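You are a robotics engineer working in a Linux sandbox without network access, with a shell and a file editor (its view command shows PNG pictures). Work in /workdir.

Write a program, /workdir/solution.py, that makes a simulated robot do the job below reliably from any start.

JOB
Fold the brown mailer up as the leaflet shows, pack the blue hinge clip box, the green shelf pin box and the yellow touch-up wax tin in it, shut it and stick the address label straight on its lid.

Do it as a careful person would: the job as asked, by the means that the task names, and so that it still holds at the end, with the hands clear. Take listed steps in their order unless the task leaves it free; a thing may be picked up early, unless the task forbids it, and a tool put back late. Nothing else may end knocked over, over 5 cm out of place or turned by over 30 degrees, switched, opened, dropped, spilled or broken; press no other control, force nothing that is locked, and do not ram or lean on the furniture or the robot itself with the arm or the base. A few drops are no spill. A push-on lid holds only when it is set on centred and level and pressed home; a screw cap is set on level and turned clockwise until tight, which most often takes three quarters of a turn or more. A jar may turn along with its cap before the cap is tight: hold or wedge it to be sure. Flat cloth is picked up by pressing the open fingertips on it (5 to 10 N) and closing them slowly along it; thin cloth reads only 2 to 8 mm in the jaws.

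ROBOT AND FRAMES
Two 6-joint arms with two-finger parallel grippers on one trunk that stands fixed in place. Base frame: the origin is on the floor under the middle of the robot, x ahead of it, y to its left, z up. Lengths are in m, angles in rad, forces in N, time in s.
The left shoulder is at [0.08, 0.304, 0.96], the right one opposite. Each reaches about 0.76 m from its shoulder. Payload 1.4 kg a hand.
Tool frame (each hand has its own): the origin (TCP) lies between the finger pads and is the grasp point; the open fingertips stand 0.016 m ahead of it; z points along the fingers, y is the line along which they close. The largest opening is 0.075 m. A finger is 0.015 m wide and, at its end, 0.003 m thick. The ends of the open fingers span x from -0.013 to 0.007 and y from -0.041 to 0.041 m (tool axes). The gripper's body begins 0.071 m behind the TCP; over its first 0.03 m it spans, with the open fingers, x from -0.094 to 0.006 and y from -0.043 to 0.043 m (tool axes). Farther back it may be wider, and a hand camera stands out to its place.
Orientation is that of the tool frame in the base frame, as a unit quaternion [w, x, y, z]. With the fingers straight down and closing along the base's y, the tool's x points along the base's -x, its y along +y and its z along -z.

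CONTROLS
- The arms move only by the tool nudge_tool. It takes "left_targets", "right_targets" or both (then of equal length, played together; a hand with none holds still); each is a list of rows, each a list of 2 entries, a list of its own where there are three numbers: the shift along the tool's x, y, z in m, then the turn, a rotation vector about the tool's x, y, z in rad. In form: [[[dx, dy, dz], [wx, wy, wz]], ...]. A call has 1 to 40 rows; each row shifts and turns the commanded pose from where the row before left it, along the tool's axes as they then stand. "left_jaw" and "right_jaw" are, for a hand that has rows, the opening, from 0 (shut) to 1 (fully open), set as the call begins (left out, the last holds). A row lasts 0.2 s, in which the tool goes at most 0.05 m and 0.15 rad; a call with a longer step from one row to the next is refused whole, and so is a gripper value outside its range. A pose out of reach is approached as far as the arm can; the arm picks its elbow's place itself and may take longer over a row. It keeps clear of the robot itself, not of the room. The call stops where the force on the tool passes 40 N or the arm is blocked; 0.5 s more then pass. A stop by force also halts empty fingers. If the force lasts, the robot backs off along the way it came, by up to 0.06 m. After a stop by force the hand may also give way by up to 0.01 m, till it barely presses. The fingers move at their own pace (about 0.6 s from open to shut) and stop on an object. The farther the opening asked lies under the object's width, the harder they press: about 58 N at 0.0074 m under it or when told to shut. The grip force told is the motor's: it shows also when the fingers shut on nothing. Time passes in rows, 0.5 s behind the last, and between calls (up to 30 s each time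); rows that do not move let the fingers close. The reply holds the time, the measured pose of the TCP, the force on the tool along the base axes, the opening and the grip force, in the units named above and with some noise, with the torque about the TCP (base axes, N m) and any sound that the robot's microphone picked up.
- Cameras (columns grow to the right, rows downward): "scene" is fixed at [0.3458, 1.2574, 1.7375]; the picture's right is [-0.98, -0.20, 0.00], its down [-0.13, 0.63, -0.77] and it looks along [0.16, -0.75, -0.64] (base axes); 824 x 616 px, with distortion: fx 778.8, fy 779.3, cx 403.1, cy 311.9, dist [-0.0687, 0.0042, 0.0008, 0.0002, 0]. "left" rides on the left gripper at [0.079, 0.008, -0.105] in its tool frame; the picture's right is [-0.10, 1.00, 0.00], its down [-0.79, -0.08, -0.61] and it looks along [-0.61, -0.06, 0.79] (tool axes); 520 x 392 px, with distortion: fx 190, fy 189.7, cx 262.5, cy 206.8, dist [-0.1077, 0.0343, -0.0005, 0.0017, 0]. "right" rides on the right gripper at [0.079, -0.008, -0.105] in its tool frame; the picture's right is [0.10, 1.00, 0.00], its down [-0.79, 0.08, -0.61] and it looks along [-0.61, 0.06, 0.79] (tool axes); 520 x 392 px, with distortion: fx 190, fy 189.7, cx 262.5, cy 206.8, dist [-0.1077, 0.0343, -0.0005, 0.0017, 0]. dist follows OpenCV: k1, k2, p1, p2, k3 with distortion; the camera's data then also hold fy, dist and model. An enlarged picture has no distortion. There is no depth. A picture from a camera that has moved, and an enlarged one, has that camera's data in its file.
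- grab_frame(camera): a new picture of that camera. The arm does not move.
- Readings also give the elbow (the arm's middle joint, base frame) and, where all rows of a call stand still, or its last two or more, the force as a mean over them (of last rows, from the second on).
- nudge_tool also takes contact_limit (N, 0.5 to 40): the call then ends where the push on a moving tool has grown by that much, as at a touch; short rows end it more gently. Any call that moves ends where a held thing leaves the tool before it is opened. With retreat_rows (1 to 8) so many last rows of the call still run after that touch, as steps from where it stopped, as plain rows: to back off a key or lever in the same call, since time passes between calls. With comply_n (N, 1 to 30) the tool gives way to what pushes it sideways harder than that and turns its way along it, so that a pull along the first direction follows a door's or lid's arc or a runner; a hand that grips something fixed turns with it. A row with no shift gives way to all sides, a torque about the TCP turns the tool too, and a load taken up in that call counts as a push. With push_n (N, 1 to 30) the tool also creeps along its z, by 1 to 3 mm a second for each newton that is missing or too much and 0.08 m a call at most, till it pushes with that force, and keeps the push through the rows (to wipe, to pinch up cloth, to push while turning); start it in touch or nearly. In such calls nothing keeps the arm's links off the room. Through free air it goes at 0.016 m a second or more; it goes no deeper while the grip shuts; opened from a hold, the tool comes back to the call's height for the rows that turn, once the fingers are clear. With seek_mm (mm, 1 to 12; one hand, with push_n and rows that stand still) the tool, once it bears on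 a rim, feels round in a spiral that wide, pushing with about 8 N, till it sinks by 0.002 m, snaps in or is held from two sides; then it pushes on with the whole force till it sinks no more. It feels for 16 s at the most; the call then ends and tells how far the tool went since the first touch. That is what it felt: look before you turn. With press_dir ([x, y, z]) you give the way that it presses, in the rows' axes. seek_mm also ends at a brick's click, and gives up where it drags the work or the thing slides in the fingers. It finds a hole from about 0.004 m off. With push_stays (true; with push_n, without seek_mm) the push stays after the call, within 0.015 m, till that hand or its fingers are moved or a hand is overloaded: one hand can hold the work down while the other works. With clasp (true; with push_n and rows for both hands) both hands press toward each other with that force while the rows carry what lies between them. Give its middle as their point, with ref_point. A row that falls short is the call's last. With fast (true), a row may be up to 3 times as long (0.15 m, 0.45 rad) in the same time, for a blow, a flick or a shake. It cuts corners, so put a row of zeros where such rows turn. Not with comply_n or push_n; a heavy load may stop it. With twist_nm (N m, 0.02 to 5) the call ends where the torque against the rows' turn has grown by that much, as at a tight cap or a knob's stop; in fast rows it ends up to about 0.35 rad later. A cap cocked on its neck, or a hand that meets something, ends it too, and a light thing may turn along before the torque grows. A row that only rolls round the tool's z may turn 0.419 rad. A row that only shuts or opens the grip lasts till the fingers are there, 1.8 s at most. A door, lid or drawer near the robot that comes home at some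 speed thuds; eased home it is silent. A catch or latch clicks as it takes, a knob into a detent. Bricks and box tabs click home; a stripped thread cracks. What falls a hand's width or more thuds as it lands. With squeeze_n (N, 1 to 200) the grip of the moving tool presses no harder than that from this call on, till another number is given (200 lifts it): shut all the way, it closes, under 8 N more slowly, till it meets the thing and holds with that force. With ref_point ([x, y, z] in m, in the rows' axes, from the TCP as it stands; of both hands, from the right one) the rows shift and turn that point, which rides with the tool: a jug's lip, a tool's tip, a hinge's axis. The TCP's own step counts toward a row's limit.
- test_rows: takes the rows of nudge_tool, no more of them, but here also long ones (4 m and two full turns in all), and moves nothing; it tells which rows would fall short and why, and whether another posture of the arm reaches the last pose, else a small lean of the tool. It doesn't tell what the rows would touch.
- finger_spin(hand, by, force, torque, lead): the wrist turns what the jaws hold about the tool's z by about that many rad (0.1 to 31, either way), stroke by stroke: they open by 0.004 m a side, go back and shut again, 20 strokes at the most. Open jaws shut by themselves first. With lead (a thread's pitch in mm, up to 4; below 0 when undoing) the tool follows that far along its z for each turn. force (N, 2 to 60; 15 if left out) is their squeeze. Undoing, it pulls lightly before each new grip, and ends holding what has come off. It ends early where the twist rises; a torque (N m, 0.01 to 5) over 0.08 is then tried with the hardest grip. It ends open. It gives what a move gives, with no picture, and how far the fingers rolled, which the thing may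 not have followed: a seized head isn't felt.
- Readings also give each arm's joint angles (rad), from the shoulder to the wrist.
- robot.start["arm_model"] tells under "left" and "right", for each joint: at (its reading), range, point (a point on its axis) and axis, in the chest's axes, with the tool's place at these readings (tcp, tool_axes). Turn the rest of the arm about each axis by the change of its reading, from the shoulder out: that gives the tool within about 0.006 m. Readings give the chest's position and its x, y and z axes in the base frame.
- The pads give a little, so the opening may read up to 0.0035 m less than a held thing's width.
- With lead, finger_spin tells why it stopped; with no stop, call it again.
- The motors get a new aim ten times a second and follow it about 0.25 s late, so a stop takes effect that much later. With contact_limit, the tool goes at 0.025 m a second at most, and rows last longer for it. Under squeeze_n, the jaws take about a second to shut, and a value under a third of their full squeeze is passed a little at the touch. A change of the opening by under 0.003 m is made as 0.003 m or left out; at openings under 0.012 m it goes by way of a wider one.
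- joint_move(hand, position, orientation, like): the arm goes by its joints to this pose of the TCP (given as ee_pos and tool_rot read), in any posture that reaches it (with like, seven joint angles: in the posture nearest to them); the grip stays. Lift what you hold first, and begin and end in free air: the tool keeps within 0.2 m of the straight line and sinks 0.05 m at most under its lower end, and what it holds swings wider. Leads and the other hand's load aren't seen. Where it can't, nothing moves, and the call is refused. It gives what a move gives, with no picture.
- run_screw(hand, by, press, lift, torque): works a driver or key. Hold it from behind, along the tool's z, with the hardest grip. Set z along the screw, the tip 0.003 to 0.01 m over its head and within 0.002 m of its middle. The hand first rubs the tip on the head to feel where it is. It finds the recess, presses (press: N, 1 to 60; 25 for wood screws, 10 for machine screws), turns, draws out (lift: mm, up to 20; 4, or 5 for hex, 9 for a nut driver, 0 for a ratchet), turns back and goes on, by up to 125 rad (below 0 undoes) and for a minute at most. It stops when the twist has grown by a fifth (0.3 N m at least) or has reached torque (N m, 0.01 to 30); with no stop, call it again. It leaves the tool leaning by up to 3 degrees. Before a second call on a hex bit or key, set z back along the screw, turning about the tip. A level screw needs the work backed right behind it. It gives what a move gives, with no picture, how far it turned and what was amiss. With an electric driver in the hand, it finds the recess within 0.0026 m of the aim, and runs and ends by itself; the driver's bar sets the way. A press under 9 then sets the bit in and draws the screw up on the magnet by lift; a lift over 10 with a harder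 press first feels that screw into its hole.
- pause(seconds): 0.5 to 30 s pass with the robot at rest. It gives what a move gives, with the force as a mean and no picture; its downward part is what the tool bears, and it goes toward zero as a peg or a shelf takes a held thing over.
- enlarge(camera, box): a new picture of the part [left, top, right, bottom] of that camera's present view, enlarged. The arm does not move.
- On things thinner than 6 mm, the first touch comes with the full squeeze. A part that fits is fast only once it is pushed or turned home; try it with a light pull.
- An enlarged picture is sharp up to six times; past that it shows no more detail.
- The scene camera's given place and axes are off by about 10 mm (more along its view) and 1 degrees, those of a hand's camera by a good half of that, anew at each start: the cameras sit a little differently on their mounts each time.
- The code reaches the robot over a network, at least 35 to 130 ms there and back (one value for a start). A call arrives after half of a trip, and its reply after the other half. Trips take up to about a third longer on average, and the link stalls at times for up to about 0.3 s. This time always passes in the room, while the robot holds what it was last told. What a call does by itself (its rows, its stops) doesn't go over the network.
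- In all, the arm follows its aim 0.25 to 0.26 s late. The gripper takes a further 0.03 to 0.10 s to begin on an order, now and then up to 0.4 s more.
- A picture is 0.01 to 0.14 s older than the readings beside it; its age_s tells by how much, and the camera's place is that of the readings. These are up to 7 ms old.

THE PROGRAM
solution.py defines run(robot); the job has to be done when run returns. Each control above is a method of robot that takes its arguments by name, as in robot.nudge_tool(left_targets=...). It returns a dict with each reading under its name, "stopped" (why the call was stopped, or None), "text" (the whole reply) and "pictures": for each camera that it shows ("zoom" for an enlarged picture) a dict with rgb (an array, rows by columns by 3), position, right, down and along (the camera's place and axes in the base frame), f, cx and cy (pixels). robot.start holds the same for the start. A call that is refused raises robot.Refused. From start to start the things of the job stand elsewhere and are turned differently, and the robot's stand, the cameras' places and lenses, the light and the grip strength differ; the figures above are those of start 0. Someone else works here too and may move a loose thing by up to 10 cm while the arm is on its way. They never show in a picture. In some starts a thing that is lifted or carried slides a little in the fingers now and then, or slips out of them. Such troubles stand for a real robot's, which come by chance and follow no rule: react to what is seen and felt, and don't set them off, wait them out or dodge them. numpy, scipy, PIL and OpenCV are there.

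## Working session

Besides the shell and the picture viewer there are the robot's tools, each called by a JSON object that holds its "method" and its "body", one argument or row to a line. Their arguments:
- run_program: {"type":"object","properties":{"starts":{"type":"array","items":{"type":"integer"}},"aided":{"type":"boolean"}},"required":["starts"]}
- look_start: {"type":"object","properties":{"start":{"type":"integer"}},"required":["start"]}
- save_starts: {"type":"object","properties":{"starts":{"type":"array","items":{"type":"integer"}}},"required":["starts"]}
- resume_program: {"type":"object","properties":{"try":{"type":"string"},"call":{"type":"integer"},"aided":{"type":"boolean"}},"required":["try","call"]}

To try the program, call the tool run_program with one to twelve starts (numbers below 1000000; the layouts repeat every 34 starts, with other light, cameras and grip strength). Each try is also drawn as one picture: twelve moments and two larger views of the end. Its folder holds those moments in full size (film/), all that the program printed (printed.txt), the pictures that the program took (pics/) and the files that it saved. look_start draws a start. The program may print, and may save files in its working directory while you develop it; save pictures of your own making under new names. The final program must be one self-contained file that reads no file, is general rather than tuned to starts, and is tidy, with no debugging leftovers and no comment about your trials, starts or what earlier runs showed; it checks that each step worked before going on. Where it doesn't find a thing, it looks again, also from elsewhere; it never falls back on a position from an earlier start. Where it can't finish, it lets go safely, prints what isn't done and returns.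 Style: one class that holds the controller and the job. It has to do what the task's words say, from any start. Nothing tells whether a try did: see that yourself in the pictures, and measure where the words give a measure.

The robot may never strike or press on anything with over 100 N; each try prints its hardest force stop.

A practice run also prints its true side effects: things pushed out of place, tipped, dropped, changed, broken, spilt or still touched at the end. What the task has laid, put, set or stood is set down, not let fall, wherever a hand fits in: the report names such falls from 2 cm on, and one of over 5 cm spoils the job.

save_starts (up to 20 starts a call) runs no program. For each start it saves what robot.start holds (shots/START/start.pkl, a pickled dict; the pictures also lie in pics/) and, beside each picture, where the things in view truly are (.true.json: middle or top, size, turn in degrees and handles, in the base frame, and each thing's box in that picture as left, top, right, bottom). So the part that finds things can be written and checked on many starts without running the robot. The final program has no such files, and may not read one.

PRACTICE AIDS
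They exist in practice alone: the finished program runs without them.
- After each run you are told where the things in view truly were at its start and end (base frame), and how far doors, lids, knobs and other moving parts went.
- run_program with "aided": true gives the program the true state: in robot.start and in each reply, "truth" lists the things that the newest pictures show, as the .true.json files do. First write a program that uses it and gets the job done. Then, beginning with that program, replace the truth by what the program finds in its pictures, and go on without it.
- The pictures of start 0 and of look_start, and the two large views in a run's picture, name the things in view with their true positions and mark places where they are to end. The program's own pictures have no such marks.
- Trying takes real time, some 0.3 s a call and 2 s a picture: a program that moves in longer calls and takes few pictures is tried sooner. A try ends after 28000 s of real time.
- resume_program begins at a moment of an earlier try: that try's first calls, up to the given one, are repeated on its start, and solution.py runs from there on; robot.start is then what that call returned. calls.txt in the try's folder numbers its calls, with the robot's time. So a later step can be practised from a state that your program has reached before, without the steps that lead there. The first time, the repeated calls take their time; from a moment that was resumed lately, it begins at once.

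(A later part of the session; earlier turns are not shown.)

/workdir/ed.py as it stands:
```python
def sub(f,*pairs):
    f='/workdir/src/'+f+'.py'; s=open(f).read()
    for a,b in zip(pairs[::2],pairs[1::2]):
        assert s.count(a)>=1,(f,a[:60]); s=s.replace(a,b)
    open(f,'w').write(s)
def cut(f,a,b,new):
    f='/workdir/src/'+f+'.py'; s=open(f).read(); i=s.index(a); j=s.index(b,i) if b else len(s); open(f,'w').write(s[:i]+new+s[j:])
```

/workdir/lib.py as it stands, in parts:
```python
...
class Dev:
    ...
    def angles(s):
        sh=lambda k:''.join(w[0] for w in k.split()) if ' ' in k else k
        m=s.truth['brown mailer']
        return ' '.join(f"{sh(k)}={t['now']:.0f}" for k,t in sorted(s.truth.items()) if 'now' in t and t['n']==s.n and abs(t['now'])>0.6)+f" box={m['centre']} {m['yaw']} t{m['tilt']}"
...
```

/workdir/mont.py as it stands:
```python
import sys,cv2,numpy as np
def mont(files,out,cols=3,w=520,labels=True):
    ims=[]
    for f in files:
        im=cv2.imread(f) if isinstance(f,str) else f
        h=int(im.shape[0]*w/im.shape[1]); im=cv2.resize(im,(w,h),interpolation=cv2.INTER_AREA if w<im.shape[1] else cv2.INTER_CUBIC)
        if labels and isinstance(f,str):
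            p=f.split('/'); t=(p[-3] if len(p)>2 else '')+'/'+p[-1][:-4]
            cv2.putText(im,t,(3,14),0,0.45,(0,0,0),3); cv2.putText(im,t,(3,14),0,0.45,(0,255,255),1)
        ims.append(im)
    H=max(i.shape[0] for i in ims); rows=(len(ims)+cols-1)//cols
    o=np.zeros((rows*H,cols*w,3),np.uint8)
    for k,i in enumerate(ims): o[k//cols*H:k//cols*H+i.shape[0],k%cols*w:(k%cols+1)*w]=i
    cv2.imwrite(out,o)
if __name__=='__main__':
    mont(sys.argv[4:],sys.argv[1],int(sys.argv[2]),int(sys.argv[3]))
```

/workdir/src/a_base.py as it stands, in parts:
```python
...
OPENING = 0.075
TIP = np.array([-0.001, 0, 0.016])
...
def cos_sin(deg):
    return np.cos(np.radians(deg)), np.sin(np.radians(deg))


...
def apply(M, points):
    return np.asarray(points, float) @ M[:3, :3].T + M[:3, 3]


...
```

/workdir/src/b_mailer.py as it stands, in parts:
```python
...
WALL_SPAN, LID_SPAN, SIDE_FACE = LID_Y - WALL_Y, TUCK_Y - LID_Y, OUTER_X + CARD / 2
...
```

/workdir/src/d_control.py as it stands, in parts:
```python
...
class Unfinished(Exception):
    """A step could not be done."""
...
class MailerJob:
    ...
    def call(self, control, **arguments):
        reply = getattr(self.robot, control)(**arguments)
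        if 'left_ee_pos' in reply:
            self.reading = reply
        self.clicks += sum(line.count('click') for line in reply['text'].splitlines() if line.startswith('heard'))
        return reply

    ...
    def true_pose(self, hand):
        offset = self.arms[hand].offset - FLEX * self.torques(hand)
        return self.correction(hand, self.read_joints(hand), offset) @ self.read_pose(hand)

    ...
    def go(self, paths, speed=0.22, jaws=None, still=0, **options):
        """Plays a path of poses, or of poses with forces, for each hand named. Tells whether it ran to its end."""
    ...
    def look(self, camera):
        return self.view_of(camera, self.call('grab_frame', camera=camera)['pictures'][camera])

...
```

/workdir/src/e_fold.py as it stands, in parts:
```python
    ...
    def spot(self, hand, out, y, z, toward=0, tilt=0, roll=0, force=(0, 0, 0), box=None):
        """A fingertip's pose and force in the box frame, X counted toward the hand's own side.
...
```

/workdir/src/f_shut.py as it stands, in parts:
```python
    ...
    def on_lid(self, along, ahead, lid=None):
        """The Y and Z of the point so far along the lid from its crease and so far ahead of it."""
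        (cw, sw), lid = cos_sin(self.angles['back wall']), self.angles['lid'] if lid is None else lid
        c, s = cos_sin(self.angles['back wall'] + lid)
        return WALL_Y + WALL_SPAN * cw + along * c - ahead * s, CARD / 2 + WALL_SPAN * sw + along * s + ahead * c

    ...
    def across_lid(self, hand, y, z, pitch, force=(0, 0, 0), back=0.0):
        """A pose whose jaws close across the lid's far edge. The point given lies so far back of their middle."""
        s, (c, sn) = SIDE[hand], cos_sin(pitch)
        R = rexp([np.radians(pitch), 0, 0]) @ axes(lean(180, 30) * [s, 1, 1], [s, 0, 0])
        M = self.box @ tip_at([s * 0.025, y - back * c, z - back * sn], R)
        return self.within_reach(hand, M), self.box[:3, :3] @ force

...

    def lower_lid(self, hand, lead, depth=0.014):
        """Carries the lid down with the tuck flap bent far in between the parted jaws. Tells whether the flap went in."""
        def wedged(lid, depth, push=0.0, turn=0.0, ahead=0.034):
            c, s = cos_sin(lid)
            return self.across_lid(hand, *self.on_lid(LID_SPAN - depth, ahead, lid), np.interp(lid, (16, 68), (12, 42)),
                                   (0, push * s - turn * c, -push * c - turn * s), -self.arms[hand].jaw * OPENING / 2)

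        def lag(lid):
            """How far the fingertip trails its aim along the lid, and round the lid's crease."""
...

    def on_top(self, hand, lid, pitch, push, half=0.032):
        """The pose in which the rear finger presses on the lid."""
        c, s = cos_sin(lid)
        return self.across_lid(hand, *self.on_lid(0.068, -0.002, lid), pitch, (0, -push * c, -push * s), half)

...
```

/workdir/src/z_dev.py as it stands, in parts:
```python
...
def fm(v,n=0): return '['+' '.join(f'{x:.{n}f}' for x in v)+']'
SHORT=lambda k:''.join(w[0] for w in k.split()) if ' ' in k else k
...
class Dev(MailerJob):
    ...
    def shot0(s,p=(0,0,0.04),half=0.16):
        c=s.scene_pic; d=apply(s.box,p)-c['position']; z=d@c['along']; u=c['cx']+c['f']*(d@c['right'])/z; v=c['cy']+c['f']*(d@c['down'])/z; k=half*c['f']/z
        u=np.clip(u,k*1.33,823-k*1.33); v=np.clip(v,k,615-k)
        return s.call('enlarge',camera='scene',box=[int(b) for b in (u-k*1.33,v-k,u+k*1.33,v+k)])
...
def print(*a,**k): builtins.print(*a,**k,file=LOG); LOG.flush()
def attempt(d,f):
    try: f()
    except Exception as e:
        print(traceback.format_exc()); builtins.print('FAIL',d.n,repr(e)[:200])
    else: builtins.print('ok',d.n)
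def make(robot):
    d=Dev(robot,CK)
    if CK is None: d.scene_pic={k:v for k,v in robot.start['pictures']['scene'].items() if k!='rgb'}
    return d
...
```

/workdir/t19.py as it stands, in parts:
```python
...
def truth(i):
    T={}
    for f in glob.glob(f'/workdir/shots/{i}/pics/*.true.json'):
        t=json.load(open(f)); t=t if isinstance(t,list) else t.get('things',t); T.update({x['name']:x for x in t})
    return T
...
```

```bash
cd /workdir && for s in 4 13 67 1 3 6 8 11 15 16 34; do echo "--- $s"; grep -A1 'inside' runs/086_start$s/log.txt | grep true | cut -c1-150; sed -n '/== packed/,/== flaps/p' runs/086_start$s/log.txt | grep -o -E '[lr]w=[0-9-]+' | tr '\n' ' '; echo; sed -n '/== flaps/,/== shut/p' runs/086_start$s/log.txt | grep -o -E ' lid=[0-9-]+' | tr '\n' ' '; echo; done
```

```text
--- 4
373 blue true [443 -63 752] -1 tilt0 err [-62 420] -14 inbox [38 5 12] 88 
405 green true [468 4 751] -89 tilt0 err [78 430] 4 inbox [-29 31 11] 0 
457 yellow true [437 15 751] 36 tilt0 err [177 316] -43 inbox [-28 -19 11] -47 
lw=-8 lw=89 lw=155 lw=158 lw=93 rw=2 rw=91 rw=158 rw=94 
 lid=3  lid=6  lid=20  lid=31  lid=45  lid=-4  lid=-7  lid=-12  lid=-14  lid=-15  lid=-17 
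--- 13
446 blue true [454 -57 752] 179 tilt0 err [55 495] 18 inbox [39 4 12] 86 
475 green true [474 11 751] -88 tilt0 err [-76 426] -70 inbox [-28 27 11] -1 
505 yellow true [427 11 751] -51 tilt0 err [187 349] 47 inbox [-30 -19 11] 36 
lw=-8 lw=91 lw=155 lw=93 rw=92 rw=161 rw=95 
 lid=8  lid=5  lid=18  lid=26  lid=44  lid=-11  lid=-14  lid=-12 
--- 67
401 blue true [453 60 752] -1 tilt0 err [0 532] 38 inbox [38 -1 12] 87 
431 green true [477 125 751] -88 tilt0 err [-116 425] -13 inbox [-27 25 11] 0 
460 yellow true [428 126 751] 111 tilt0 err [86 391] 46 inbox [-30 -24 11] 19 
lw=-7 lw=92 lw=158 lw=94 rw=4 rw=91 rw=155 rw=93 
 lid=9  lid=5  lid=19  lid=29  lid=42  lid=-13  lid=-8 
--- 1
455 blue true [451 -52 752] 179 tilt0 err [-36 564] 78 inbox [37 3 12] 87 
484 green true [473 13 751] 91 tilt0 err [-179 494] -26 inbox [-27 27 11] -1 
514 yellow true [429 13 751] 85 tilt0 err [76 377] 84 inbox [-29 -17 11] -7 
lw=-8 lw=91 lw=155 lw=90 rw=90 rw=155 rw=92 
 lid=10  lid=26  lid=40  lid=72  lid=74  lid=63  lid=91 
--- 3
394 blue true [443 -40 752] 1 tilt0 err [86 449] 14 inbox [40 6 12] 87 
423 green true [469 28 751] 93 tilt0 err [-109 409] -66 inbox [-28 32 11] 0 
472 yellow true [419 24 751] -116 tilt0 err [195 377] -80 inbox [-27 -19 11] -29 
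lw=-8 lw=90 lw=159 lw=95 rw=2 rw=91 rw=157 rw=93 
 lid=6  lid=20  lid=34  lid=49  lid=37  lid=32  lid=34  lid=19  lid=30  lid=34  lid=44  lid=53  lid=65  lid=72  lid=70  lid=91  lid=90 
--- 6
394 blue true [444 -44 752] 0 tilt0 err [4 525] -12 inbox [36 4 12] 89 
429 green true [463 21 751] -88 tilt0 err [14 520] 35 inbox [-30 25 11] 1 
454 yellow true [419 19 751] 99 tilt0 err [96 400] -86 inbox [-28 -20 11] 8 
lw=-7 lw=91 lw=157 lw=91 rw=1 rw=91 rw=158 rw=94 
 lid=9  lid=25  lid=34  lid=51  lid=52  lid=41  lid=75  lid=65  lid=68  lid=91 
--- 8
371 blue true [438 -47 752] -179 tilt0 err [121 448] 11 inbox [37 4 12] 89 
405 green true [462 21 751] -89 tilt0 err [-41 416] -73 inbox [-30 30 11] -1 
462 yellow true [415 21 751] -99 tilt0 err [198 306] -83 inbox [-31 -17 11] -11 
lw=-8 lw=90 lw=158 lw=91 rw=-2 rw=91 rw=161 rw=96 
 lid=8  lid=6  lid=21  lid=28  lid=45  lid=47  lid=36  lid=33  lid=21  lid=35  lid=36  lid=46  lid=57  lid=68  lid=71  lid=73  lid=92 
--- 11
418 blue true [456 -17 752] -176 tilt0 err [74 439] -75 inbox [39 9 12] -88 
449 green true [473 48 751] -89 tilt0 err [-68 447] -61 inbox [-26 28 11] -1 
523 yellow true [424 50 751] 149 tilt0 err [173 459] 25 inbox [-30 -21 11] 57 
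lw=-7 lw=92 lw=159 lw=92 rw=2 rw=91 rw=157 rw=93 
 lid=8  lid=10  lid=26  lid=45  lid=71  lid=73  lid=92 
--- 15
458 blue true [448 -41 752] 4 tilt0 err [125 515] -39 inbox [37 0 12] -90 
507 green true [468 25 751] 95 tilt0 err [-144 472] -60 inbox [-27 25 11] 1 
534 yellow true [424 26 751] 139 tilt0 err [188 356] 24 inbox [-31 -19 11] 45 
lw=-8 lw=90 lw=156 lw=92 rw=2 rw=90 rw=158 rw=95 
 lid=11  lid=26  lid=46  lid=61  lid=70  lid=68  lid=91 
--- 16
390 blue true [441 -54 752] -180 tilt0 err [-95 529] 32 inbox [37 2 12] 88 
420 green true [466 11 751] -88 tilt0 err [140 395] -82 inbox [-28 29 11] 0 
454 yellow true [417 9 751] 155 tilt0 err [87 386] 34 inbox [-28 -20 11] 63 
lw=-7 lw=91 lw=159 lw=92 rw=2 rw=91 rw=159 rw=94 
 lid=6  lid=10  lid=25  lid=35  lid=53  lid=55  lid=65  lid=62  lid=91 
--- 34
369 blue true [444 39 752] 0 tilt0 err [-2 518] -51 inbox [38 -3 12] 87 
397 green true [472 104 751] -86 tilt0 err [91 421] 59 inbox [-26 28 11] 1 
445 yellow true [423 104 751] -10 tilt0 err [184 325] -2 inbox [-28 -21 11] 77 
lw=-7 lw=91 lw=160 lw=95 rw=3 rw=90 rw=161 rw=96 
 lid=8  lid=25  lid=37  lid=53  lid=74  lid=73  lid=64  lid=91 
```

```bash
cd /workdir && cat > e2.py <<'EOF'
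def run(robot):
    d=make(robot)
    old=d.log
    def log(tag,h=None):
        old(tag,h)
        d.shot0((0,0.0,0.1),0.12); d.look('left'); d.look('right')
        print('      ',' '.join(f"{SHORT(k)}={d.truth[k]['now']:.1f}" for k in ('lid','tuck flap','left wing','right wing','back wall','front wall','left outer wall','right outer wall','left inner wall','right inner wall')),d.reading['right_gripper_width'])
        if tag.startswith('moved 7'): raise Unfinished('stop')
    d.log=log
    def f():
        d.go({'left': [d.spot('left', 0.25, -0.01, 0.16, 20, 22, 30)],'right': [d.spot('right', 0.1, -0.03, 0.24, 45, 35, 50)]})
        d.lower_lid('right',5)
    attempt(d,f)
EOF
./mk e2.py 86_13 flaps
```

```text
resume 086_start13 call 580
```

{"method": "resume_program", "body": {
  "try": "086_start13",
  "call": 580,
  "aided": true
}}

```text
start 13: the program ran to its end; ended at 1076 s after 26 calls; force stops 0; side effects: sp box lid is still touched; sp box flap is still touched; picture: runs/087_start13/film.png
truly, at the start (base frame, m): brown mailer middle [0.468, 0.019, 0.741], turned -135.0 degrees; blue hinge clip box middle [0.536, 0.34, 0.749], turned -139.0 degrees; brown mailer inside top [0.47, 0.016, 0.743], turned -135.0 degrees; green shelf pin box middle [0.374, 0.229, 0.748], turned -25.0 degrees; yellow touch-up wax tin middle [0.53, 0.241, 0.748], turned -60.0 degrees; address label middle [0.445, -0.311, 0.815], turned -73.0 degrees; brown mailer right inner wall middle [0.331, -0.118, 0.741], turned to 0.0 degrees (shut 90.0, open 0.0); brown mailer right front ear middle [0.324, -0.006, 0.741], turned to -0.0 degrees (shut 90.0, open 0.0); brown mailer right wall top middle [0.354, -0.095, 0.741], turned to 0.0 degrees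 (shut 90.0, open 0.0); brown mailer right outer wall middle [0.377, -0.071, 0.741], turned to -0.0 degrees (shut 90.0, open 0.0); brown mailer right back ear middle [0.442, -0.124, 0.741], turned to 0.0 degrees (shut 90.0, open 0.0); brown mailer front wall middle [0.408, 0.079, 0.741], turned to 0.0 degrees (shut 90.0, open 0.0); brown mailer left front ear middle [0.493, 0.163, 0.741], turned to -0.0 degrees (shut 90.0, open 0.0); brown mailer back wall middle [0.528, -0.041, 0.741], turned to -0.0 degrees (shut 90.0, open 0.0); brown mailer right lid wing middle [0.51, -0.177, 0.741], turned to 0.0 degrees (shut 90.0, open 0.0); brown mailer left outer wall middle [0.558, 0.11, 0.741], turned to -0.0 degrees (shut 90.0, open 0.0)
truly, at the end (base frame, m): brown mailer middle [0.447, -0.015, 0.741], turned -87.0 degrees; blue hinge clip box middle [0.454, -0.055, 0.752], turned 180.0 degrees; yellow touch-up wax tin middle [0.426, 0.012, 0.751], turned -50.0 degrees; address label middle [0.445, -0.311, 0.815], turned -73.0 degrees; brown mailer tuck flap middle [0.397, -0.017, 0.805], turned to 104.2 degrees (shut 90.0, open 0.0); brown mailer lid middle [0.449, -0.015, 0.816], turned to 72.4 degrees (shut 90.0, open 0.0); brown mailer right lid wing middle [0.447, -0.1, 0.795], turned to 94.8 degrees (shut 90.0, open 0.0); brown mailer front wall middle [0.391, -0.018, 0.771], turned to 89.7 degrees (shut 90.0, open 0.0); brown mailer right wall top middle [0.451, -0.11, 0.801], turned to 78.6 degrees (shut 90.0, open 0.0); brown mailer right front ear middle [0.42, -0.112, 0.77], turned to 89.5 degrees (shut 90.0, open 0.0); brown mailer right inner wall middle [0.451, -0.106, 0.773], turned to 100.5 degrees (shut 90.0, open 0.0); brown mailer right outer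 wall middle [0.451, -0.114, 0.771], turned to 89.6 degrees (shut 90.0, open 0.0); brown mailer back wall middle [0.502, -0.013, 0.771], turned to 91.3 degrees (shut 90.0, open 0.0); brown mailer left lid wing middle [0.439, 0.071, 0.795], turned to 92.4 degrees (shut 90.0, open 0.0); brown mailer left wall top middle [0.443, 0.08, 0.801], turned to 81.4 degrees (shut 90.0, open 0.0); brown mailer left front ear middle [0.412, 0.078, 0.77], turned to 89.5 degrees (shut 90.0, open 0.0)
truly, parts that move: brown mailer right inner wall turns from 90 (shut) to 0 (open) degrees: 0 at the start, 0 to 111.3 on the way, 100.5 at the end; brown mailer right front ear turns from 90 (shut) to 0 (open) degrees: -0 at the start, -42.1 to 155.7 on the way, 89.5 at the end; brown mailer right wall top turns from 90 (shut) to 0 (open) degrees: 0 at the start, 0 to 80.5 on the way, 78.6 at the end; brown mailer right outer wall turns from 90 (shut) to 0 (open) degrees: -0 at the start, -0 to 91.4 on the way, 89.6 at the end; brown mailer right back ear turns from 90 (shut) to 0 (open) degrees: 0 at the start, -13.5 to 172 on the way, 89.5 at the end; brown mailer front wall turns from 90 (shut) to 0 (open) degrees: 0 at the start, 0 to 150.2 on the way, 89.7 at the end; brown mailer left front ear turns from 90 (shut) to 0 (open) degrees: -0 at the start, -42.1 to 172 on the way, 89.5 at the end; brown mailer back wall turns from 90 (shut) to 0 (open) degrees: -0 at the start, -0 to 146.8 on the way, 91.3 at the end
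ok 606
```

```bash
cd /workdir && cat runs/087_start13/log.txt | cut -c1-200; ls runs/087_start13/*.png | xargs -n1 basename | tr '\n' ' '
```

```text
583 entered r tip[27 36 153] err[2 -4 0] F[-1 2 -7] f7 lid=12 tf=121 dbox[3 13 -0]
       lid=11.1 tf=121.8 lw=92.4 rw=94.8 bw=91.1 fw=89.8 low=89.6 row=89.6 liw=97.8 riw=100.5 0.0503
587 wedged r tip[29 25 139] err[4 2 -10] F[1 0 -3] f5 lid=10 tf=130 dbox[3 13 -0]
       lid=9.4 tf=129.0 lw=92.4 rw=94.8 bw=91.3 fw=89.8 low=89.6 row=89.6 liw=97.8 riw=100.5 0.0363
591 moved 1.8 r tip[29 1 127] err[4 11 4] F[-0 0 -5] f5 lid=26 dbox[3 12 -1]
       lid=26.3 tf=129.5 lw=92.4 rw=94.8 bw=91.3 fw=89.8 low=89.6 row=89.6 liw=97.8 riw=100.5 0.0367
595 moved 3.5 r tip[30 -19 103] err[5 2 2] F[-1 3 -6] f4 lid=46 tf=123 dbox[3 12 -1]
       lid=46.2 tf=122.5 lw=92.4 rw=94.8 bw=91.3 fw=89.8 low=89.6 row=89.6 liw=97.8 riw=100.5 0.0421
599 moved 3.1 r tip[29 -25 78] err[4 2 -2] F[0 0 -2] f6 lid=66 tf=120 dbox[3 15 -0]
       lid=66.2 tf=119.5 lw=92.4 rw=94.8 bw=91.3 fw=89.8 low=89.6 row=89.6 liw=97.8 riw=100.5 0.0421
603 over r tip[29 -29 75] err[4 -3 -4] F[0 -1 -0] f4 lid=72 tf=104 dbox[2 16 -0]
       lid=72.4 tf=104.2 lw=92.4 rw=94.8 bw=91.3 fw=89.7 low=89.6 row=89.6 liw=97.8 riw=100.5 0.0421
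film.png p584_scene.png p585_left.png p586_right.png p588_scene.png p589_left.png p590_right.png p592_scene.png p593_left.png p594_right.png p596_scene.png p597_left.png p598_right.png p600_scene.png p601_left.png p602_right.png p604_scene.png p605_left.png p606_right.png 
```

```bash
cd /workdir/runs/087_start13 && python3 ../../mont.py /tmp/m.png 3 520 p584_scene.png p585_left.png p586_right.png p588_scene.png p589_left.png p590_right.png p596_scene.png p597_left.png p598_right.png
```

```text
(no output)
```

View /tmp/m.png

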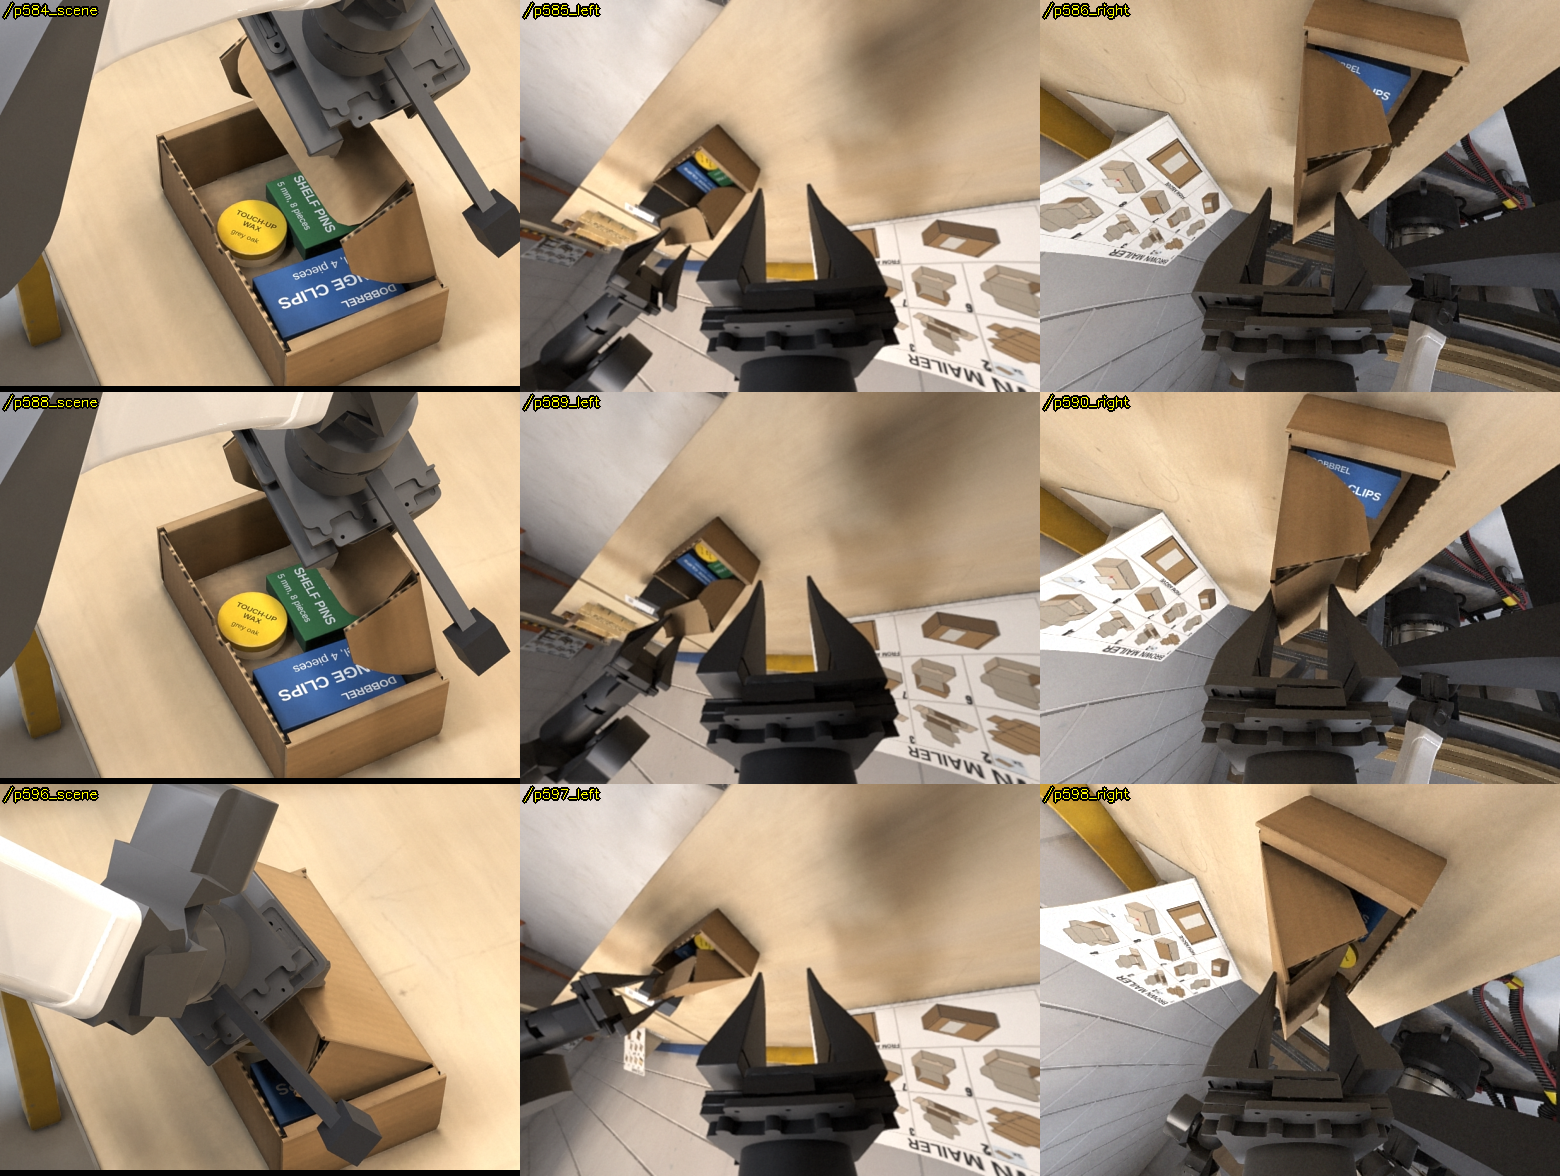

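```bash
cd /workdir && cat > e2.py <<'EOF'
def run(robot):
    d=make(robot)
    def f():
        d.look('right'); d.call('enlarge',camera='right',box=[200,100,400,280]); d.call('enlarge',camera='left',box=[100,150,240,290]); d.shot0((0,0.0,0.13),0.07)
        print('      ',' '.join(f"{SHORT(k)}={d.truth[k]['now']:.1f}" for k in ('lid','tuck flap','left wing','right wing','back wall')),d.reading['right_gripper_width'])
    attempt(d,f)
EOF
./mk e2.py 86_13 flaps
```

```text
resume 086_start13 call 580
```

{"method": "resume_program", "body": {
  "try": "086_start13",
  "call": 584,
  "aided": true
}}

```text
start 13: the program ran to its end; ended at 1070 s after 4 calls; force stops 0; side effects: sp box lid is still touched; sp box flap is still touched; picture: runs/088_start13/film.png
truly, at the start (base frame, m): brown mailer middle [0.468, 0.019, 0.741], turned -135.0 degrees; blue hinge clip box middle [0.536, 0.34, 0.749], turned -139.0 degrees; brown mailer inside top [0.47, 0.016, 0.743], turned -135.0 degrees; green shelf pin box middle [0.374, 0.229, 0.748], turned -25.0 degrees; yellow touch-up wax tin middle [0.53, 0.241, 0.748], turned -60.0 degrees; address label middle [0.445, -0.311, 0.815], turned -73.0 degrees; brown mailer right inner wall middle [0.331, -0.118, 0.741], turned to 0.0 degrees (shut 90.0, open 0.0); brown mailer right front ear middle [0.324, -0.006, 0.741], turned to -0.0 degrees (shut 90.0, open 0.0); brown mailer right wall top middle [0.354, -0.095, 0.741], turned to 0.0 degrees (shut 90.0, open 0.0); brown mailer right outer wall middle [0.377, -0.071, 0.741], turned to -0.0 degrees (shut 90.0, open 0.0); brown mailer right back ear middle [0.442, -0.124, 0.741], turned to 0.0 degrees (shut 90.0, open 0.0); brown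 mailer front wall middle [0.408, 0.079, 0.741], turned to 0.0 degrees (shut 90.0, open 0.0); brown mailer left front ear middle [0.493, 0.163, 0.741], turned to -0.0 degrees (shut 90.0, open 0.0); brown mailer back wall middle [0.528, -0.041, 0.741], turned to -0.0 degrees (shut 90.0, open 0.0); brown mailer right lid wing middle [0.51, -0.177, 0.741], turned to 0.0 degrees (shut 90.0, open 0.0); brown mailer left outer wall middle [0.558, 0.11, 0.741], turned to -0.0 degrees (shut 90.0, open 0.0)
truly, at the end (base frame, m): brown mailer middle [0.442, -0.019, 0.741], turned -87.0 degrees; blue hinge clip box middle [0.449, -0.058, 0.752], turned 179.0 degrees; brown mailer inside top [0.446, -0.018, 0.743], turned -87.0 degrees; green shelf pin box middle [0.468, 0.01, 0.751], turned -89.0 degrees; yellow touch-up wax tin middle [0.422, 0.01, 0.751], turned -51.0 degrees; address label middle [0.445, -0.311, 0.815], turned -73.0 degrees; brown mailer tuck flap middle [0.463, -0.018, 0.893], turned to 116.7 degrees (shut 90.0, open 0.0); brown mailer right lid wing middle [0.473, -0.102, 0.853], turned to 94.8 degrees (shut 90.0, open 0.0); brown mailer lid middle [0.49, -0.016, 0.854], turned to 4.7 degrees (shut 90.0, open 0.0); brown mailer right wall top middle [0.446, -0.114, 0.801], turned to 78.6 degrees (shut 90.0, open 0.0); brown mailer right inner wall middle [0.446, -0.11, 0.773], turned to 100.5 degrees (shut 90.0, open 0.0); brown mailer back wall middle [0.497, -0.016, 0.771], turned to 91.2 degrees (shut 90.0, open 0.0); brown mailer left lid wing middle [0.465, 0.069, 0.853], turned to 92.4 degrees (shut 90.0, open 0.0); brown mailer right outer wall middle [0.446, -0.117, 0.771], turned to 89.6 degrees (shut 90.0, open 0.0); brown mailer front wall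 middle [0.386, -0.021, 0.771], turned to 89.8 degrees (shut 90.0, open 0.0); brown mailer left wall top middle [0.437, 0.076, 0.801], turned to 81.5 degrees (shut 90.0, open 0.0)
truly, parts that move: brown mailer right inner wall turns from 90 (shut) to 0 (open) degrees: 0 at the start, 0 to 100.5 on the way, 100.5 at the end; brown mailer right front ear turns from 90 (shut) to 0 (open) degrees: -0 at the start, -0 to -0 on the way, -0 at the end; brown mailer right wall top turns from 90 (shut) to 0 (open) degrees: 0 at the start, 0 to 78.6 on the way, 78.6 at the end; brown mailer right outer wall turns from 90 (shut) to 0 (open) degrees: -0 at the start, -0 to 89.6 on the way, 89.6 at the end; brown mailer right back ear turns from 90 (shut) to 0 (open) degrees: 0 at the start, 0 to 89.5 on the way, 89.5 at the end; brown mailer front wall turns from 90 (shut) to 0 (open) degrees: 0 at the start, 0 to 89.8 on the way, 89.8 at the end; brown mailer left front ear turns from 90 (shut) to 0 (open) degrees: -0 at the start, -0 to -0 on the way, -0 at the end; brown mailer back wall turns from 90 (shut) to 0 (open) degrees: -0 at the start, -0 to 91.2 on the way, 91.2 at the end
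ok 584
```

```bash
cd /workdir/runs/088_start13 && cat log.txt; ls *.png; python3 ../../mont.py /tmp/m.png 2 700 p581_right.png p582_right.png p583_left.png p584_scene.png
```

```text
       lid=4.7 tf=116.7 lw=92.4 rw=94.8 bw=91.2 0.0246
film.png
p581_right.png
p582_right.png
p583_left.png
p584_scene.png
```

View /tmp/m.png

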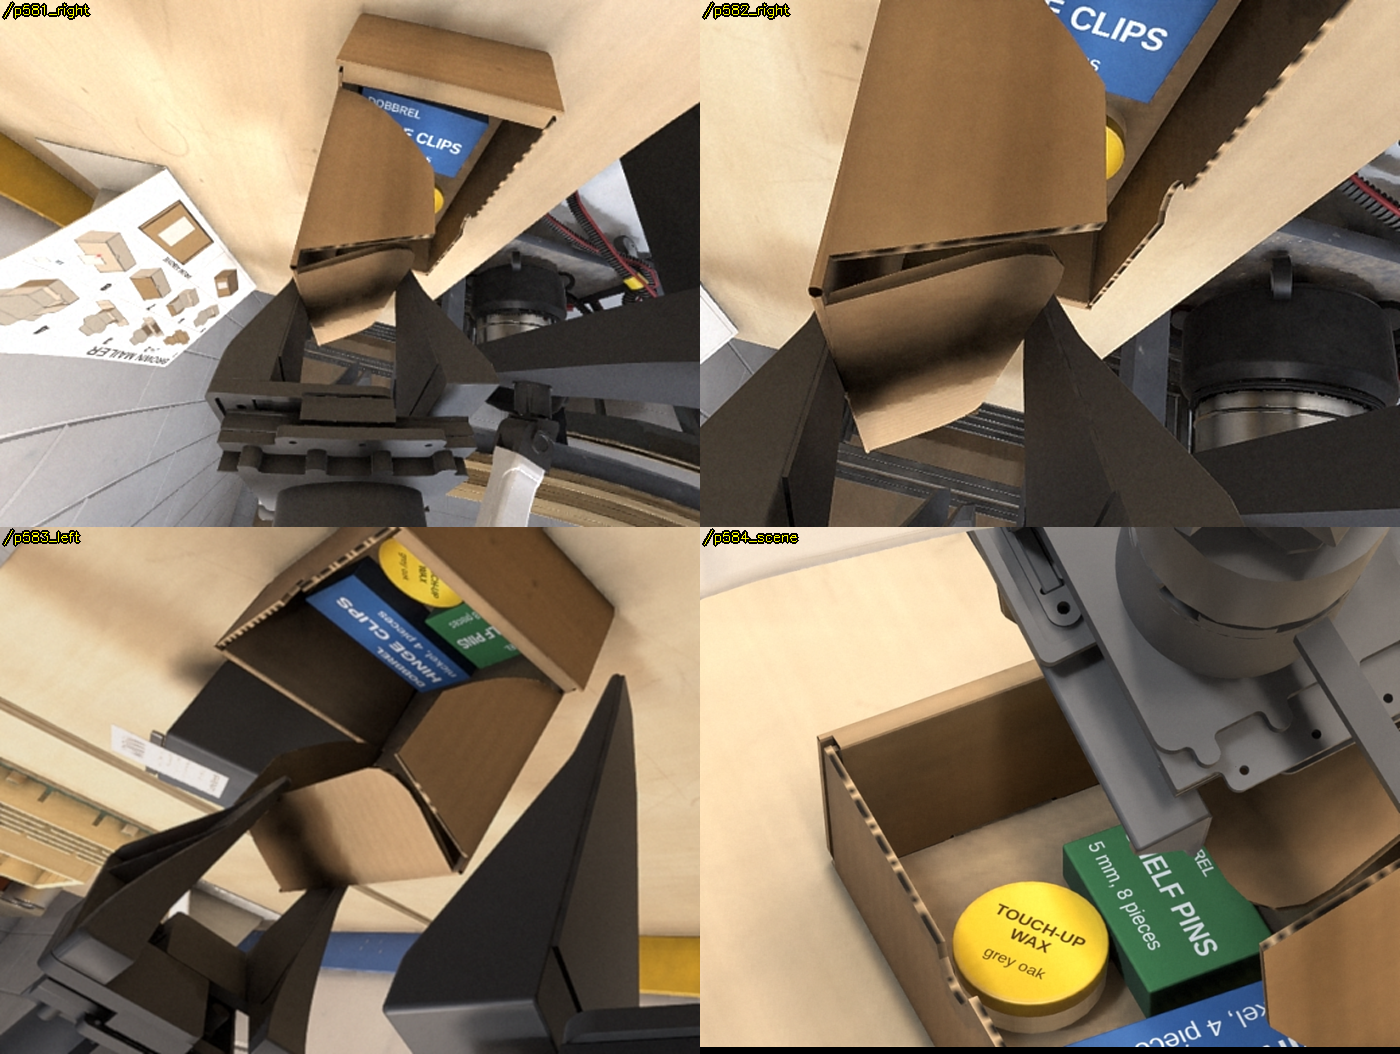

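```bash
cd /workdir && cat > /tmp/p1.py <<'EOF'
from ed import *
cut('f_shut','    def lower_lid(','    def on_top(','''    def lower_lid(self, hand, lead):
        """Carries the lid down with the tuck flap bent far in between the parted jaws. Tells whether the flap went in.

        The front fingertip has to stay on the flap's face: past its edge the jaws would clamp it.
        """
        arm, lid, push, turn = self.arms[hand], self.angles['lid'], 3.2, 1.8

        def wedged(lid, depth, push=0.0, turn=0.0):
            c, s = cos_sin(lid)
            return self.across_lid(hand, *self.on_lid(LID_SPAN - depth, 0.033, lid), np.interp(lid, (16, 68), (12, 42)),
                                   (0, push * s - turn * c, -push * c - turn * s), -arm.jaw * OPENING / 2)

        def lag(lid):
            """How far the fingertip trails its aim along the lid, and round the lid's crease."""
            (c, s), (_, y, z) = cos_sin(lid), self.box[:3, :3].T @ (apply(self.true_pose(hand), TIP) - apply(arm.aim, TIP))
            return z * c - y * s, y * c + z * s

        def sink(lid, depth, push, turn):
            """Pushes harder till the fingertip is so deep. Tells the push that it took."""
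            for push in np.arange(push, 7.5, 0.7):
                self.go({hand: [wedged(lid, depth, push, turn)]}, speed=0.04, jaws={hand: arm.jaw}, still=1)
                self.log(f'sink {push:.1f} {lag(lid)[0] * 1e3:.0f} w{self.reading["right_gripper_width"]} g{self.reading["right_grasp_force"]}', hand)
                if lag(lid)[0] < 0.003:
                    break
            return push

        def give_up():
            self.go({hand: [arm.aim]}, jaws={hand: 1}, still=3)
            self.go({hand: [wedged(min(lid, 30), 0), wedged(min(lid, 30), -0.06)]}, speed=0.06)
            return False
        arm.jaw = 0.05 / OPENING
        self.go({hand: [wedged(lid, -0.06)]}, jaws={hand: arm.jaw})
        self.go({hand: [wedged(lid, -0.03), wedged(lid + lead, 0, 2.5)]}, speed=0.05)
        push = sink(lid + lead, 0.012, push, 0)
        if lag(lid)[0] > 0.007:
            return give_up()
        lid, arm.jaw = min(lid + 12, 62), 0.036 / OPENING
        push = min(sink(lid, 0.019, push - 0.5, 0.8), 5.5)
        for goal, opening in ((28, 0.036), (42, 0.038), (55, 0.04), (68, 0.041), (68, 0.041), (68, 0.041)):
            if goal > lid or (goal == lid and lag(lid)[1] > 0.008):
                push, turn = np.clip(push + 150 * lag(lid)[0], 1.5, 5.5), np.clip(turn + 200 * (lag(lid)[1] - 0.004), 1.8, 6)
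                arm.jaw = opening / OPENING
                self.go({hand: [wedged(angle, np.interp(angle, (40, 68), (0.019, 0.015)), push, turn)
                                for angle in np.linspace(lid, goal, 3)[1:]]}, speed=0.07, jaws={hand: arm.jaw}, still=1)
                lid = goal
                self.log(f'moved {push:.1f} {turn:.1f} {fm(np.array(lag(lid)) * 1e3)} w{self.reading["right_gripper_width"]} g{self.reading["right_grasp_force"]}', hand)
        if lag(lid)[1] > 0.012:
            return give_up()
        self.go({hand: [self.on_top(hand, 69, 24, 2, 0.022)]}, speed=0.04)
        self.log('over', hand)
        return True

''')
EOF
python3 - <<'EOF'
import sys; sys.path.insert(0,'/workdir'); exec(open('/tmp/p1.py').read())
EOF
cat > e2.py <<'EOF'
def run(robot):
    d=make(robot)
    attempt(d,d.shut_lid)
EOF
./mk e2.py 86_13 flaps; cat ed.py
```

```text
resume 086_start13 call 580
def sub(f,*pairs):
    f='/workdir/src/'+f+'.py'; s=open(f).read()
    for a,b in zip(pairs[::2],pairs[1::2]):
        assert s.count(a)>=1,(f,a[:60]); s=s.replace(a,b)
    open(f,'w').write(s)
def cut(f,a,b,new):
    f='/workdir/src/'+f+'.py'; s=open(f).read(); i=s.index(a); j=s.index(b,i) if b else len(s); open(f,'w').write(s[:i]+new+s[j:])
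```

{"method": "resume_program", "body": {
  "try": "086_start13",
  "call": 580,
  "aided": true
}}

```text
start 13: the program ran to its end; ended at 1097 s after 20 calls; force stops 0; side effects: none; picture: runs/089_start13/film.png
truly, at the start (base frame, m): brown mailer middle [0.468, 0.019, 0.741], turned -135.0 degrees; blue hinge clip box middle [0.536, 0.34, 0.749], turned -139.0 degrees; brown mailer inside top [0.47, 0.016, 0.743], turned -135.0 degrees; green shelf pin box middle [0.374, 0.229, 0.748], turned -25.0 degrees; yellow touch-up wax tin middle [0.53, 0.241, 0.748], turned -60.0 degrees; address label middle [0.445, -0.311, 0.815], turned -73.0 degrees; brown mailer right inner wall middle [0.331, -0.118, 0.741], turned to 0.0 degrees (shut 90.0, open 0.0); brown mailer right front ear middle [0.324, -0.006, 0.741], turned to -0.0 degrees (shut 90.0, open 0.0); brown mailer right wall top middle [0.354, -0.095, 0.741], turned to 0.0 degrees (shut 90.0, open 0.0); brown mailer right outer wall middle [0.377, -0.071, 0.741], turned to -0.0 degrees (shut 90.0, open 0.0); brown mailer right back ear middle [0.442, -0.124, 0.741], turned to 0.0 degrees (shut 90.0, open 0.0); brown mailer front wall middle [0.408, 0.079, 0.741], turned to 0.0 degrees (shut 90.0, open 0.0); brown mailer left front ear middle [0.493, 0.163, 0.741], turned to -0.0 degrees (shut 90.0, open 0.0); brown mailer back wall middle [0.528, -0.041, 0.741], turned to -0.0 degrees (shut 90.0, open 0.0); brown mailer right lid wing middle [0.51, -0.177, 0.741], turned to 0.0 degrees (shut 90.0, open 0.0); brown mailer left outer wall middle [0.558, 0.11, 0.741], turned to -0.0 degrees (shut 90.0, open 0.0)
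truly, at the end (base frame, m): address label middle [0.445, -0.311, 0.815], turned -73.0 degrees; label feeder middle [0.486, -0.299, 0.777], turned -73.0 degrees; brown mailer right wall top middle [0.447, -0.112, 0.801], turned to 78.6 degrees (shut 90.0, open 0.0); brown mailer left wall top middle [0.439, 0.078, 0.801], turned to 81.5 degrees (shut 90.0, open 0.0); brown mailer right outer wall middle [0.447, -0.116, 0.771], turned to 89.6 degrees (shut 90.0, open 0.0); brown mailer right inner wall middle [0.447, -0.109, 0.773], turned to 100.5 degrees (shut 90.0, open 0.0); brown mailer left outer wall middle [0.439, 0.081, 0.771], turned to 89.6 degrees (shut 90.0, open 0.0); brown mailer right lid wing middle [0.448, -0.102, 0.777], turned to 94.8 degrees (shut 90.0, open 0.0); brown mailer left inner wall middle [0.439, 0.074, 0.773], turned to 97.8 degrees (shut 90.0, open 0.0); brown mailer left lid wing middle [0.44, 0.069, 0.777], turned to 92.4 degrees (shut 90.0, open 0.0); brown mailer lid middle [0.444, -0.017, 0.798], turned to 91.5 degrees (shut 90.0, open 0.0); brown mailer front wall middle [0.387, -0.02, 0.771], turned to 89.3 degrees (shut 90.0, open 0.0); leaflet middle [0.817, 0.292, 0.873], turned -86.0 degrees
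truly, parts that move: brown mailer right inner wall turns from 90 (shut) to 0 (open) degrees: 0 at the start, 0 to 100.5 on the way, 100.5 at the end; brown mailer right front ear turns from 90 (shut) to 0 (open) degrees: -0 at the start, -0 to -0 on the way, -0 at the end; brown mailer right wall top turns from 90 (shut) to 0 (open) degrees: 0 at the start, 0 to 78.6 on the way, 78.6 at the end; brown mailer right outer wall turns from 90 (shut) to 0 (open) degrees: -0 at the start, -0 to 89.6 on the way, 89.6 at the end; brown mailer right back ear turns from 90 (shut) to 0 (open) degrees: 0 at the start, 0 to 0 on the way, 0 at the end; brown mailer front wall turns from 90 (shut) to 0 (open) degrees: 0 at the start, 0 to 89.8 on the way, 89.3 at the end; brown mailer left front ear turns from 90 (shut) to 0 (open) degrees: -0 at the start, -0 to -0 on the way, -0 at the end; brown mailer back wall turns from 90 (shut) to 0 (open) degrees: -0 at the start, -0 to 91.3 on the way, 91 at the end
ok 600
```

```bash
cd /workdir && cat runs/089_start13/log.txt | cut -c1-200
```

```text
584 sink 3.2 6 w0.0503 g0.1 r tip[25 41 164] err[0 0 6] F[-1 2 -7] f6 lid=8 tf=107 dbox[3 13 -0]
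585 sink 3.9 1 w0.0503 g0.1 r tip[25 39 160] err[0 -1 1] F[-0 1 -5] f7 lid=9 tf=114 dbox[3 13 -0]
586 sink 3.4 1 w0.0363 g0.2 r tip[25 21 145] err[-0 -3 1] F[-0 1 -5] f5 lid=12 tf=122 dbox[3 13 -0]
587 moved 3.6 1.8 [3 4] w0.0363 g0.9 r tip[24 7 134] err[-1 3 4] F[-0 0 -5] f5 lid=22 tf=124 dbox[3 13 -0]
588 moved 3.9 1.9 [-0 8] w0.0363 g0.6 r tip[25 -3 120] err[-0 6 5] F[-1 2 -6] f5 lid=33 tf=129 dbox[3 13 -0]
589 moved 3.9 2.7 [-2 8] w0.0394 g2.1 r tip[25 -13 104] err[0 7 5] F[0 1 -4] f4 lid=44 dbox[3 14 -0]
590 moved 3.6 3.6 [-2 -3] w0.0402 g2.8 r tip[26 -26 77] err[1 1 -3] F[1 -1 -1] f5 lid=68 tf=120 dbox[3 15 -0]
591 over r tip[26 -29 77] err[1 -3 -2] F[1 -2 -1] f4 lid=72 tf=108 dbox[2 16 -0]
592 in r tip[25 -38 76] err[0 -0 -3] F[1 -2 0] f4 lid=73 tf=102 dbox[3 15 -0]
594 down r tip[25 -44 58] err[0 -1 -2] F[-0 0 -14] f15 lid=92 tf=88 dbox[3 12 -1]
600 recog 0.76 n512 lid:89 tf:88 |  dbox[1 14 -1]
```

```bash
cd /workdir && python3 - <<'EOF'
from ed import *
sub('f_shut','sink(lid, 0.019, push - 0.5, 0.8)','sink(lid, 0.017, push - 0.5, 0.8)','(0.019, 0.015)','(0.017, 0.014)')
EOF
./mk e2.py 86_4 flaps
```

```text
resume 086_start4 call 532
```

{"method": "resume_program", "body": {
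  "try": "086_start4",
  "call": 532,
  "aided": true
}}

```text
start 4: the program ran to its end; ended at 994 s after 20 calls; force stops 0; side effects: none; picture: runs/090_start4/film.png
truly, at the start (base frame, m): brown mailer middle [0.456, 0.028, 0.741], turned -124.0 degrees; blue hinge clip box middle [0.387, 0.346, 0.749], turned -17.0 degrees; brown mailer inside top [0.459, 0.026, 0.743], turned -124.0 degrees; green shelf pin box middle [0.557, 0.414, 0.748], turned 2.0 degrees; yellow touch-up wax tin middle [0.681, 0.241, 0.748], turned 37.0 degrees; address label middle [0.463, -0.364, 0.815], turned -104.0 degrees; brown mailer front wall middle [0.385, 0.075, 0.741], turned to 0.0 degrees (shut 90.0, open 0.0); brown mailer left front ear middle [0.452, 0.174, 0.741], turned to -0.0 degrees (shut 90.0, open 0.0); label feeder middle [0.505, -0.375, 0.777], turned -104.0 degrees; brown mailer right front ear middle [0.32, -0.025, 0.741], turned to -0.0 degrees (shut 90.0, open 0.0); brown mailer left outer wall middle [0.527, 0.135, 0.741], turned to -0.0 degrees (shut 90.0, open 0.0); brown mailer left wall top middle [0.545, 0.162, 0.741], turned to 0.0 degrees (shut 90.0, open 0.0); brown mailer right outer wall middle [0.385, -0.078, 0.741], turned to -0.0 degrees (shut 90.0, open 0.0); brown mailer left inner wall middle [0.563, 0.189, 0.741], turned to 0.0 degrees (shut 90.0, open 0.0); brown mailer right wall top middle [0.366, -0.106, 0.741], turned to 0.0 degrees (shut 90.0, open 0.0); brown mailer right inner wall middle [0.348, -0.133, 0.741], turned to 0.0 degrees (shut 90.0, open 0.0)
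truly, at the end (base frame, m): address label middle [0.463, -0.364, 0.815], turned -104.0 degrees; brown mailer right wall top middle [0.434, -0.108, 0.801], turned to 79.3 degrees (shut 90.0, open 0.0); brown mailer left wall top middle [0.463, 0.08, 0.801], turned to 81.1 degrees (shut 90.0, open 0.0); brown mailer right outer wall middle [0.434, -0.111, 0.771], turned to 89.6 degrees (shut 90.0, open 0.0); brown mailer right inner wall middle [0.435, -0.104, 0.773], turned to 99.8 degrees (shut 90.0, open 0.0); brown mailer left outer wall middle [0.463, 0.084, 0.771], turned to 89.6 degrees (shut 90.0, open 0.0); brown mailer left inner wall middle [0.462, 0.077, 0.773], turned to 98.1 degrees (shut 90.0, open 0.0); label feeder middle [0.505, -0.375, 0.777], turned -104.0 degrees; brown mailer lid middle [0.449, -0.014, 0.798], turned to 91.5 degrees (shut 90.0, open 0.0); brown mailer front wall middle [0.393, -0.005, 0.771], turned to 89.4 degrees (shut 90.0, open 0.0); leaflet middle [0.866, 0.278, 0.873], turned -89.0 degrees
truly, parts that move: brown mailer front wall turns from 90 (shut) to 0 (open) degrees: 0 at the start, 0 to 149 on the way, 89.4 at the end; brown mailer left front ear turns from 90 (shut) to 0 (open) degrees: -0 at the start, -37.2 to 172 on the way, 89.5 at the end; brown mailer right front ear turns from 90 (shut) to 0 (open) degrees: -0 at the start, -37.2 to 155.4 on the way, 89.5 at the end; brown mailer left outer wall turns from 90 (shut) to 0 (open) degrees: -0 at the start, -0 to 90.4 on the way, 89.6 at the end; brown mailer left wall top turns from 90 (shut) to 0 (open) degrees: 0 at the start, 0 to 91 on the way, 81.1 at the end; brown mailer right outer wall turns from 90 (shut) to 0 (open) degrees: -0 at the start, -0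 to 90.5 on the way, 89.6 at the end; brown mailer left inner wall turns from 90 (shut) to 0 (open) degrees: 0 at the start, 0 to 109.9 on the way, 98.1 at the end; brown mailer right wall top turns from 90 (shut) to 0 (open) degrees: 0 at the start, 0 to 83.7 on the way, 79.3 at the end
ok 552
```

```bash
cd /workdir && cat runs/090_start4/log.txt | cut -c1-200; ./mk e2.py 86_8 flaps
```

```text
536 sink 3.2 1 w0.0502 g0.1 r tip[27 33 156] err[2 -1 0] F[0 0 -3] f6 lid=8 tf=117 dbox[15 -1 -2]
537 sink 2.7 3 w0.0365 g0.0 r tip[25 20 147] err[0 1 4] F[-0 0 -4] f6 lid=11 tf=123 dbox[15 -1 -2]
538 sink 3.4 3 w0.0365 g0.1 r tip[25 20 146] err[0 1 3] F[0 0 -4] f4  dbox[15 -1 -2]
539 moved 3.8 1.8 [2 7] w0.0274 g3.4 r tip[25 8 137] err[0 5 5] F[0 -0 -5] f5 lid=22 tf=134 dbox[15 -2 -2]
540 moved 4.2 2.3 [-0 9] w0.0369 g2.8 r tip[26 -4 122] err[1 6 6] F[0 0 -5] f4 lid=32 tf=130 dbox[15 -2 -2]
541 moved 4.2 3.2 [-2 6] w0.0403 g3.3 r tip[27 -16 103] err[2 5 4] F[1 -1 -2] f7 lid=46 tf=127 dbox[15 -2 -2]
542 moved 3.9 3.6 [-2 -4] w0.0403 g3.1 r tip[28 -27 75] err[3 0 -5] F[1 -0 -2] f5 lid=68 tf=121 dbox[15 -2 -2]
543 over r tip[28 -30 77] err[3 -4 -2] F[0 -1 -1] f6 lid=72 tf=109 dbox[15 -1 -1]
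544 in r tip[27 -33 78] err[2 5 -1] F[0 -2 -1] f3 lid=70 tf=103 dbox[15 0 -1]
546 down r tip[31 -42 60] err[6 2 0] F[-1 -1 -16] f17 lid=92 tf=88 dbox[18 -6 -3]
552 recog 0.74 n499 lid:88 tf:88 |  dbox[15 1 -2]
resume 086_start8 call 537
```

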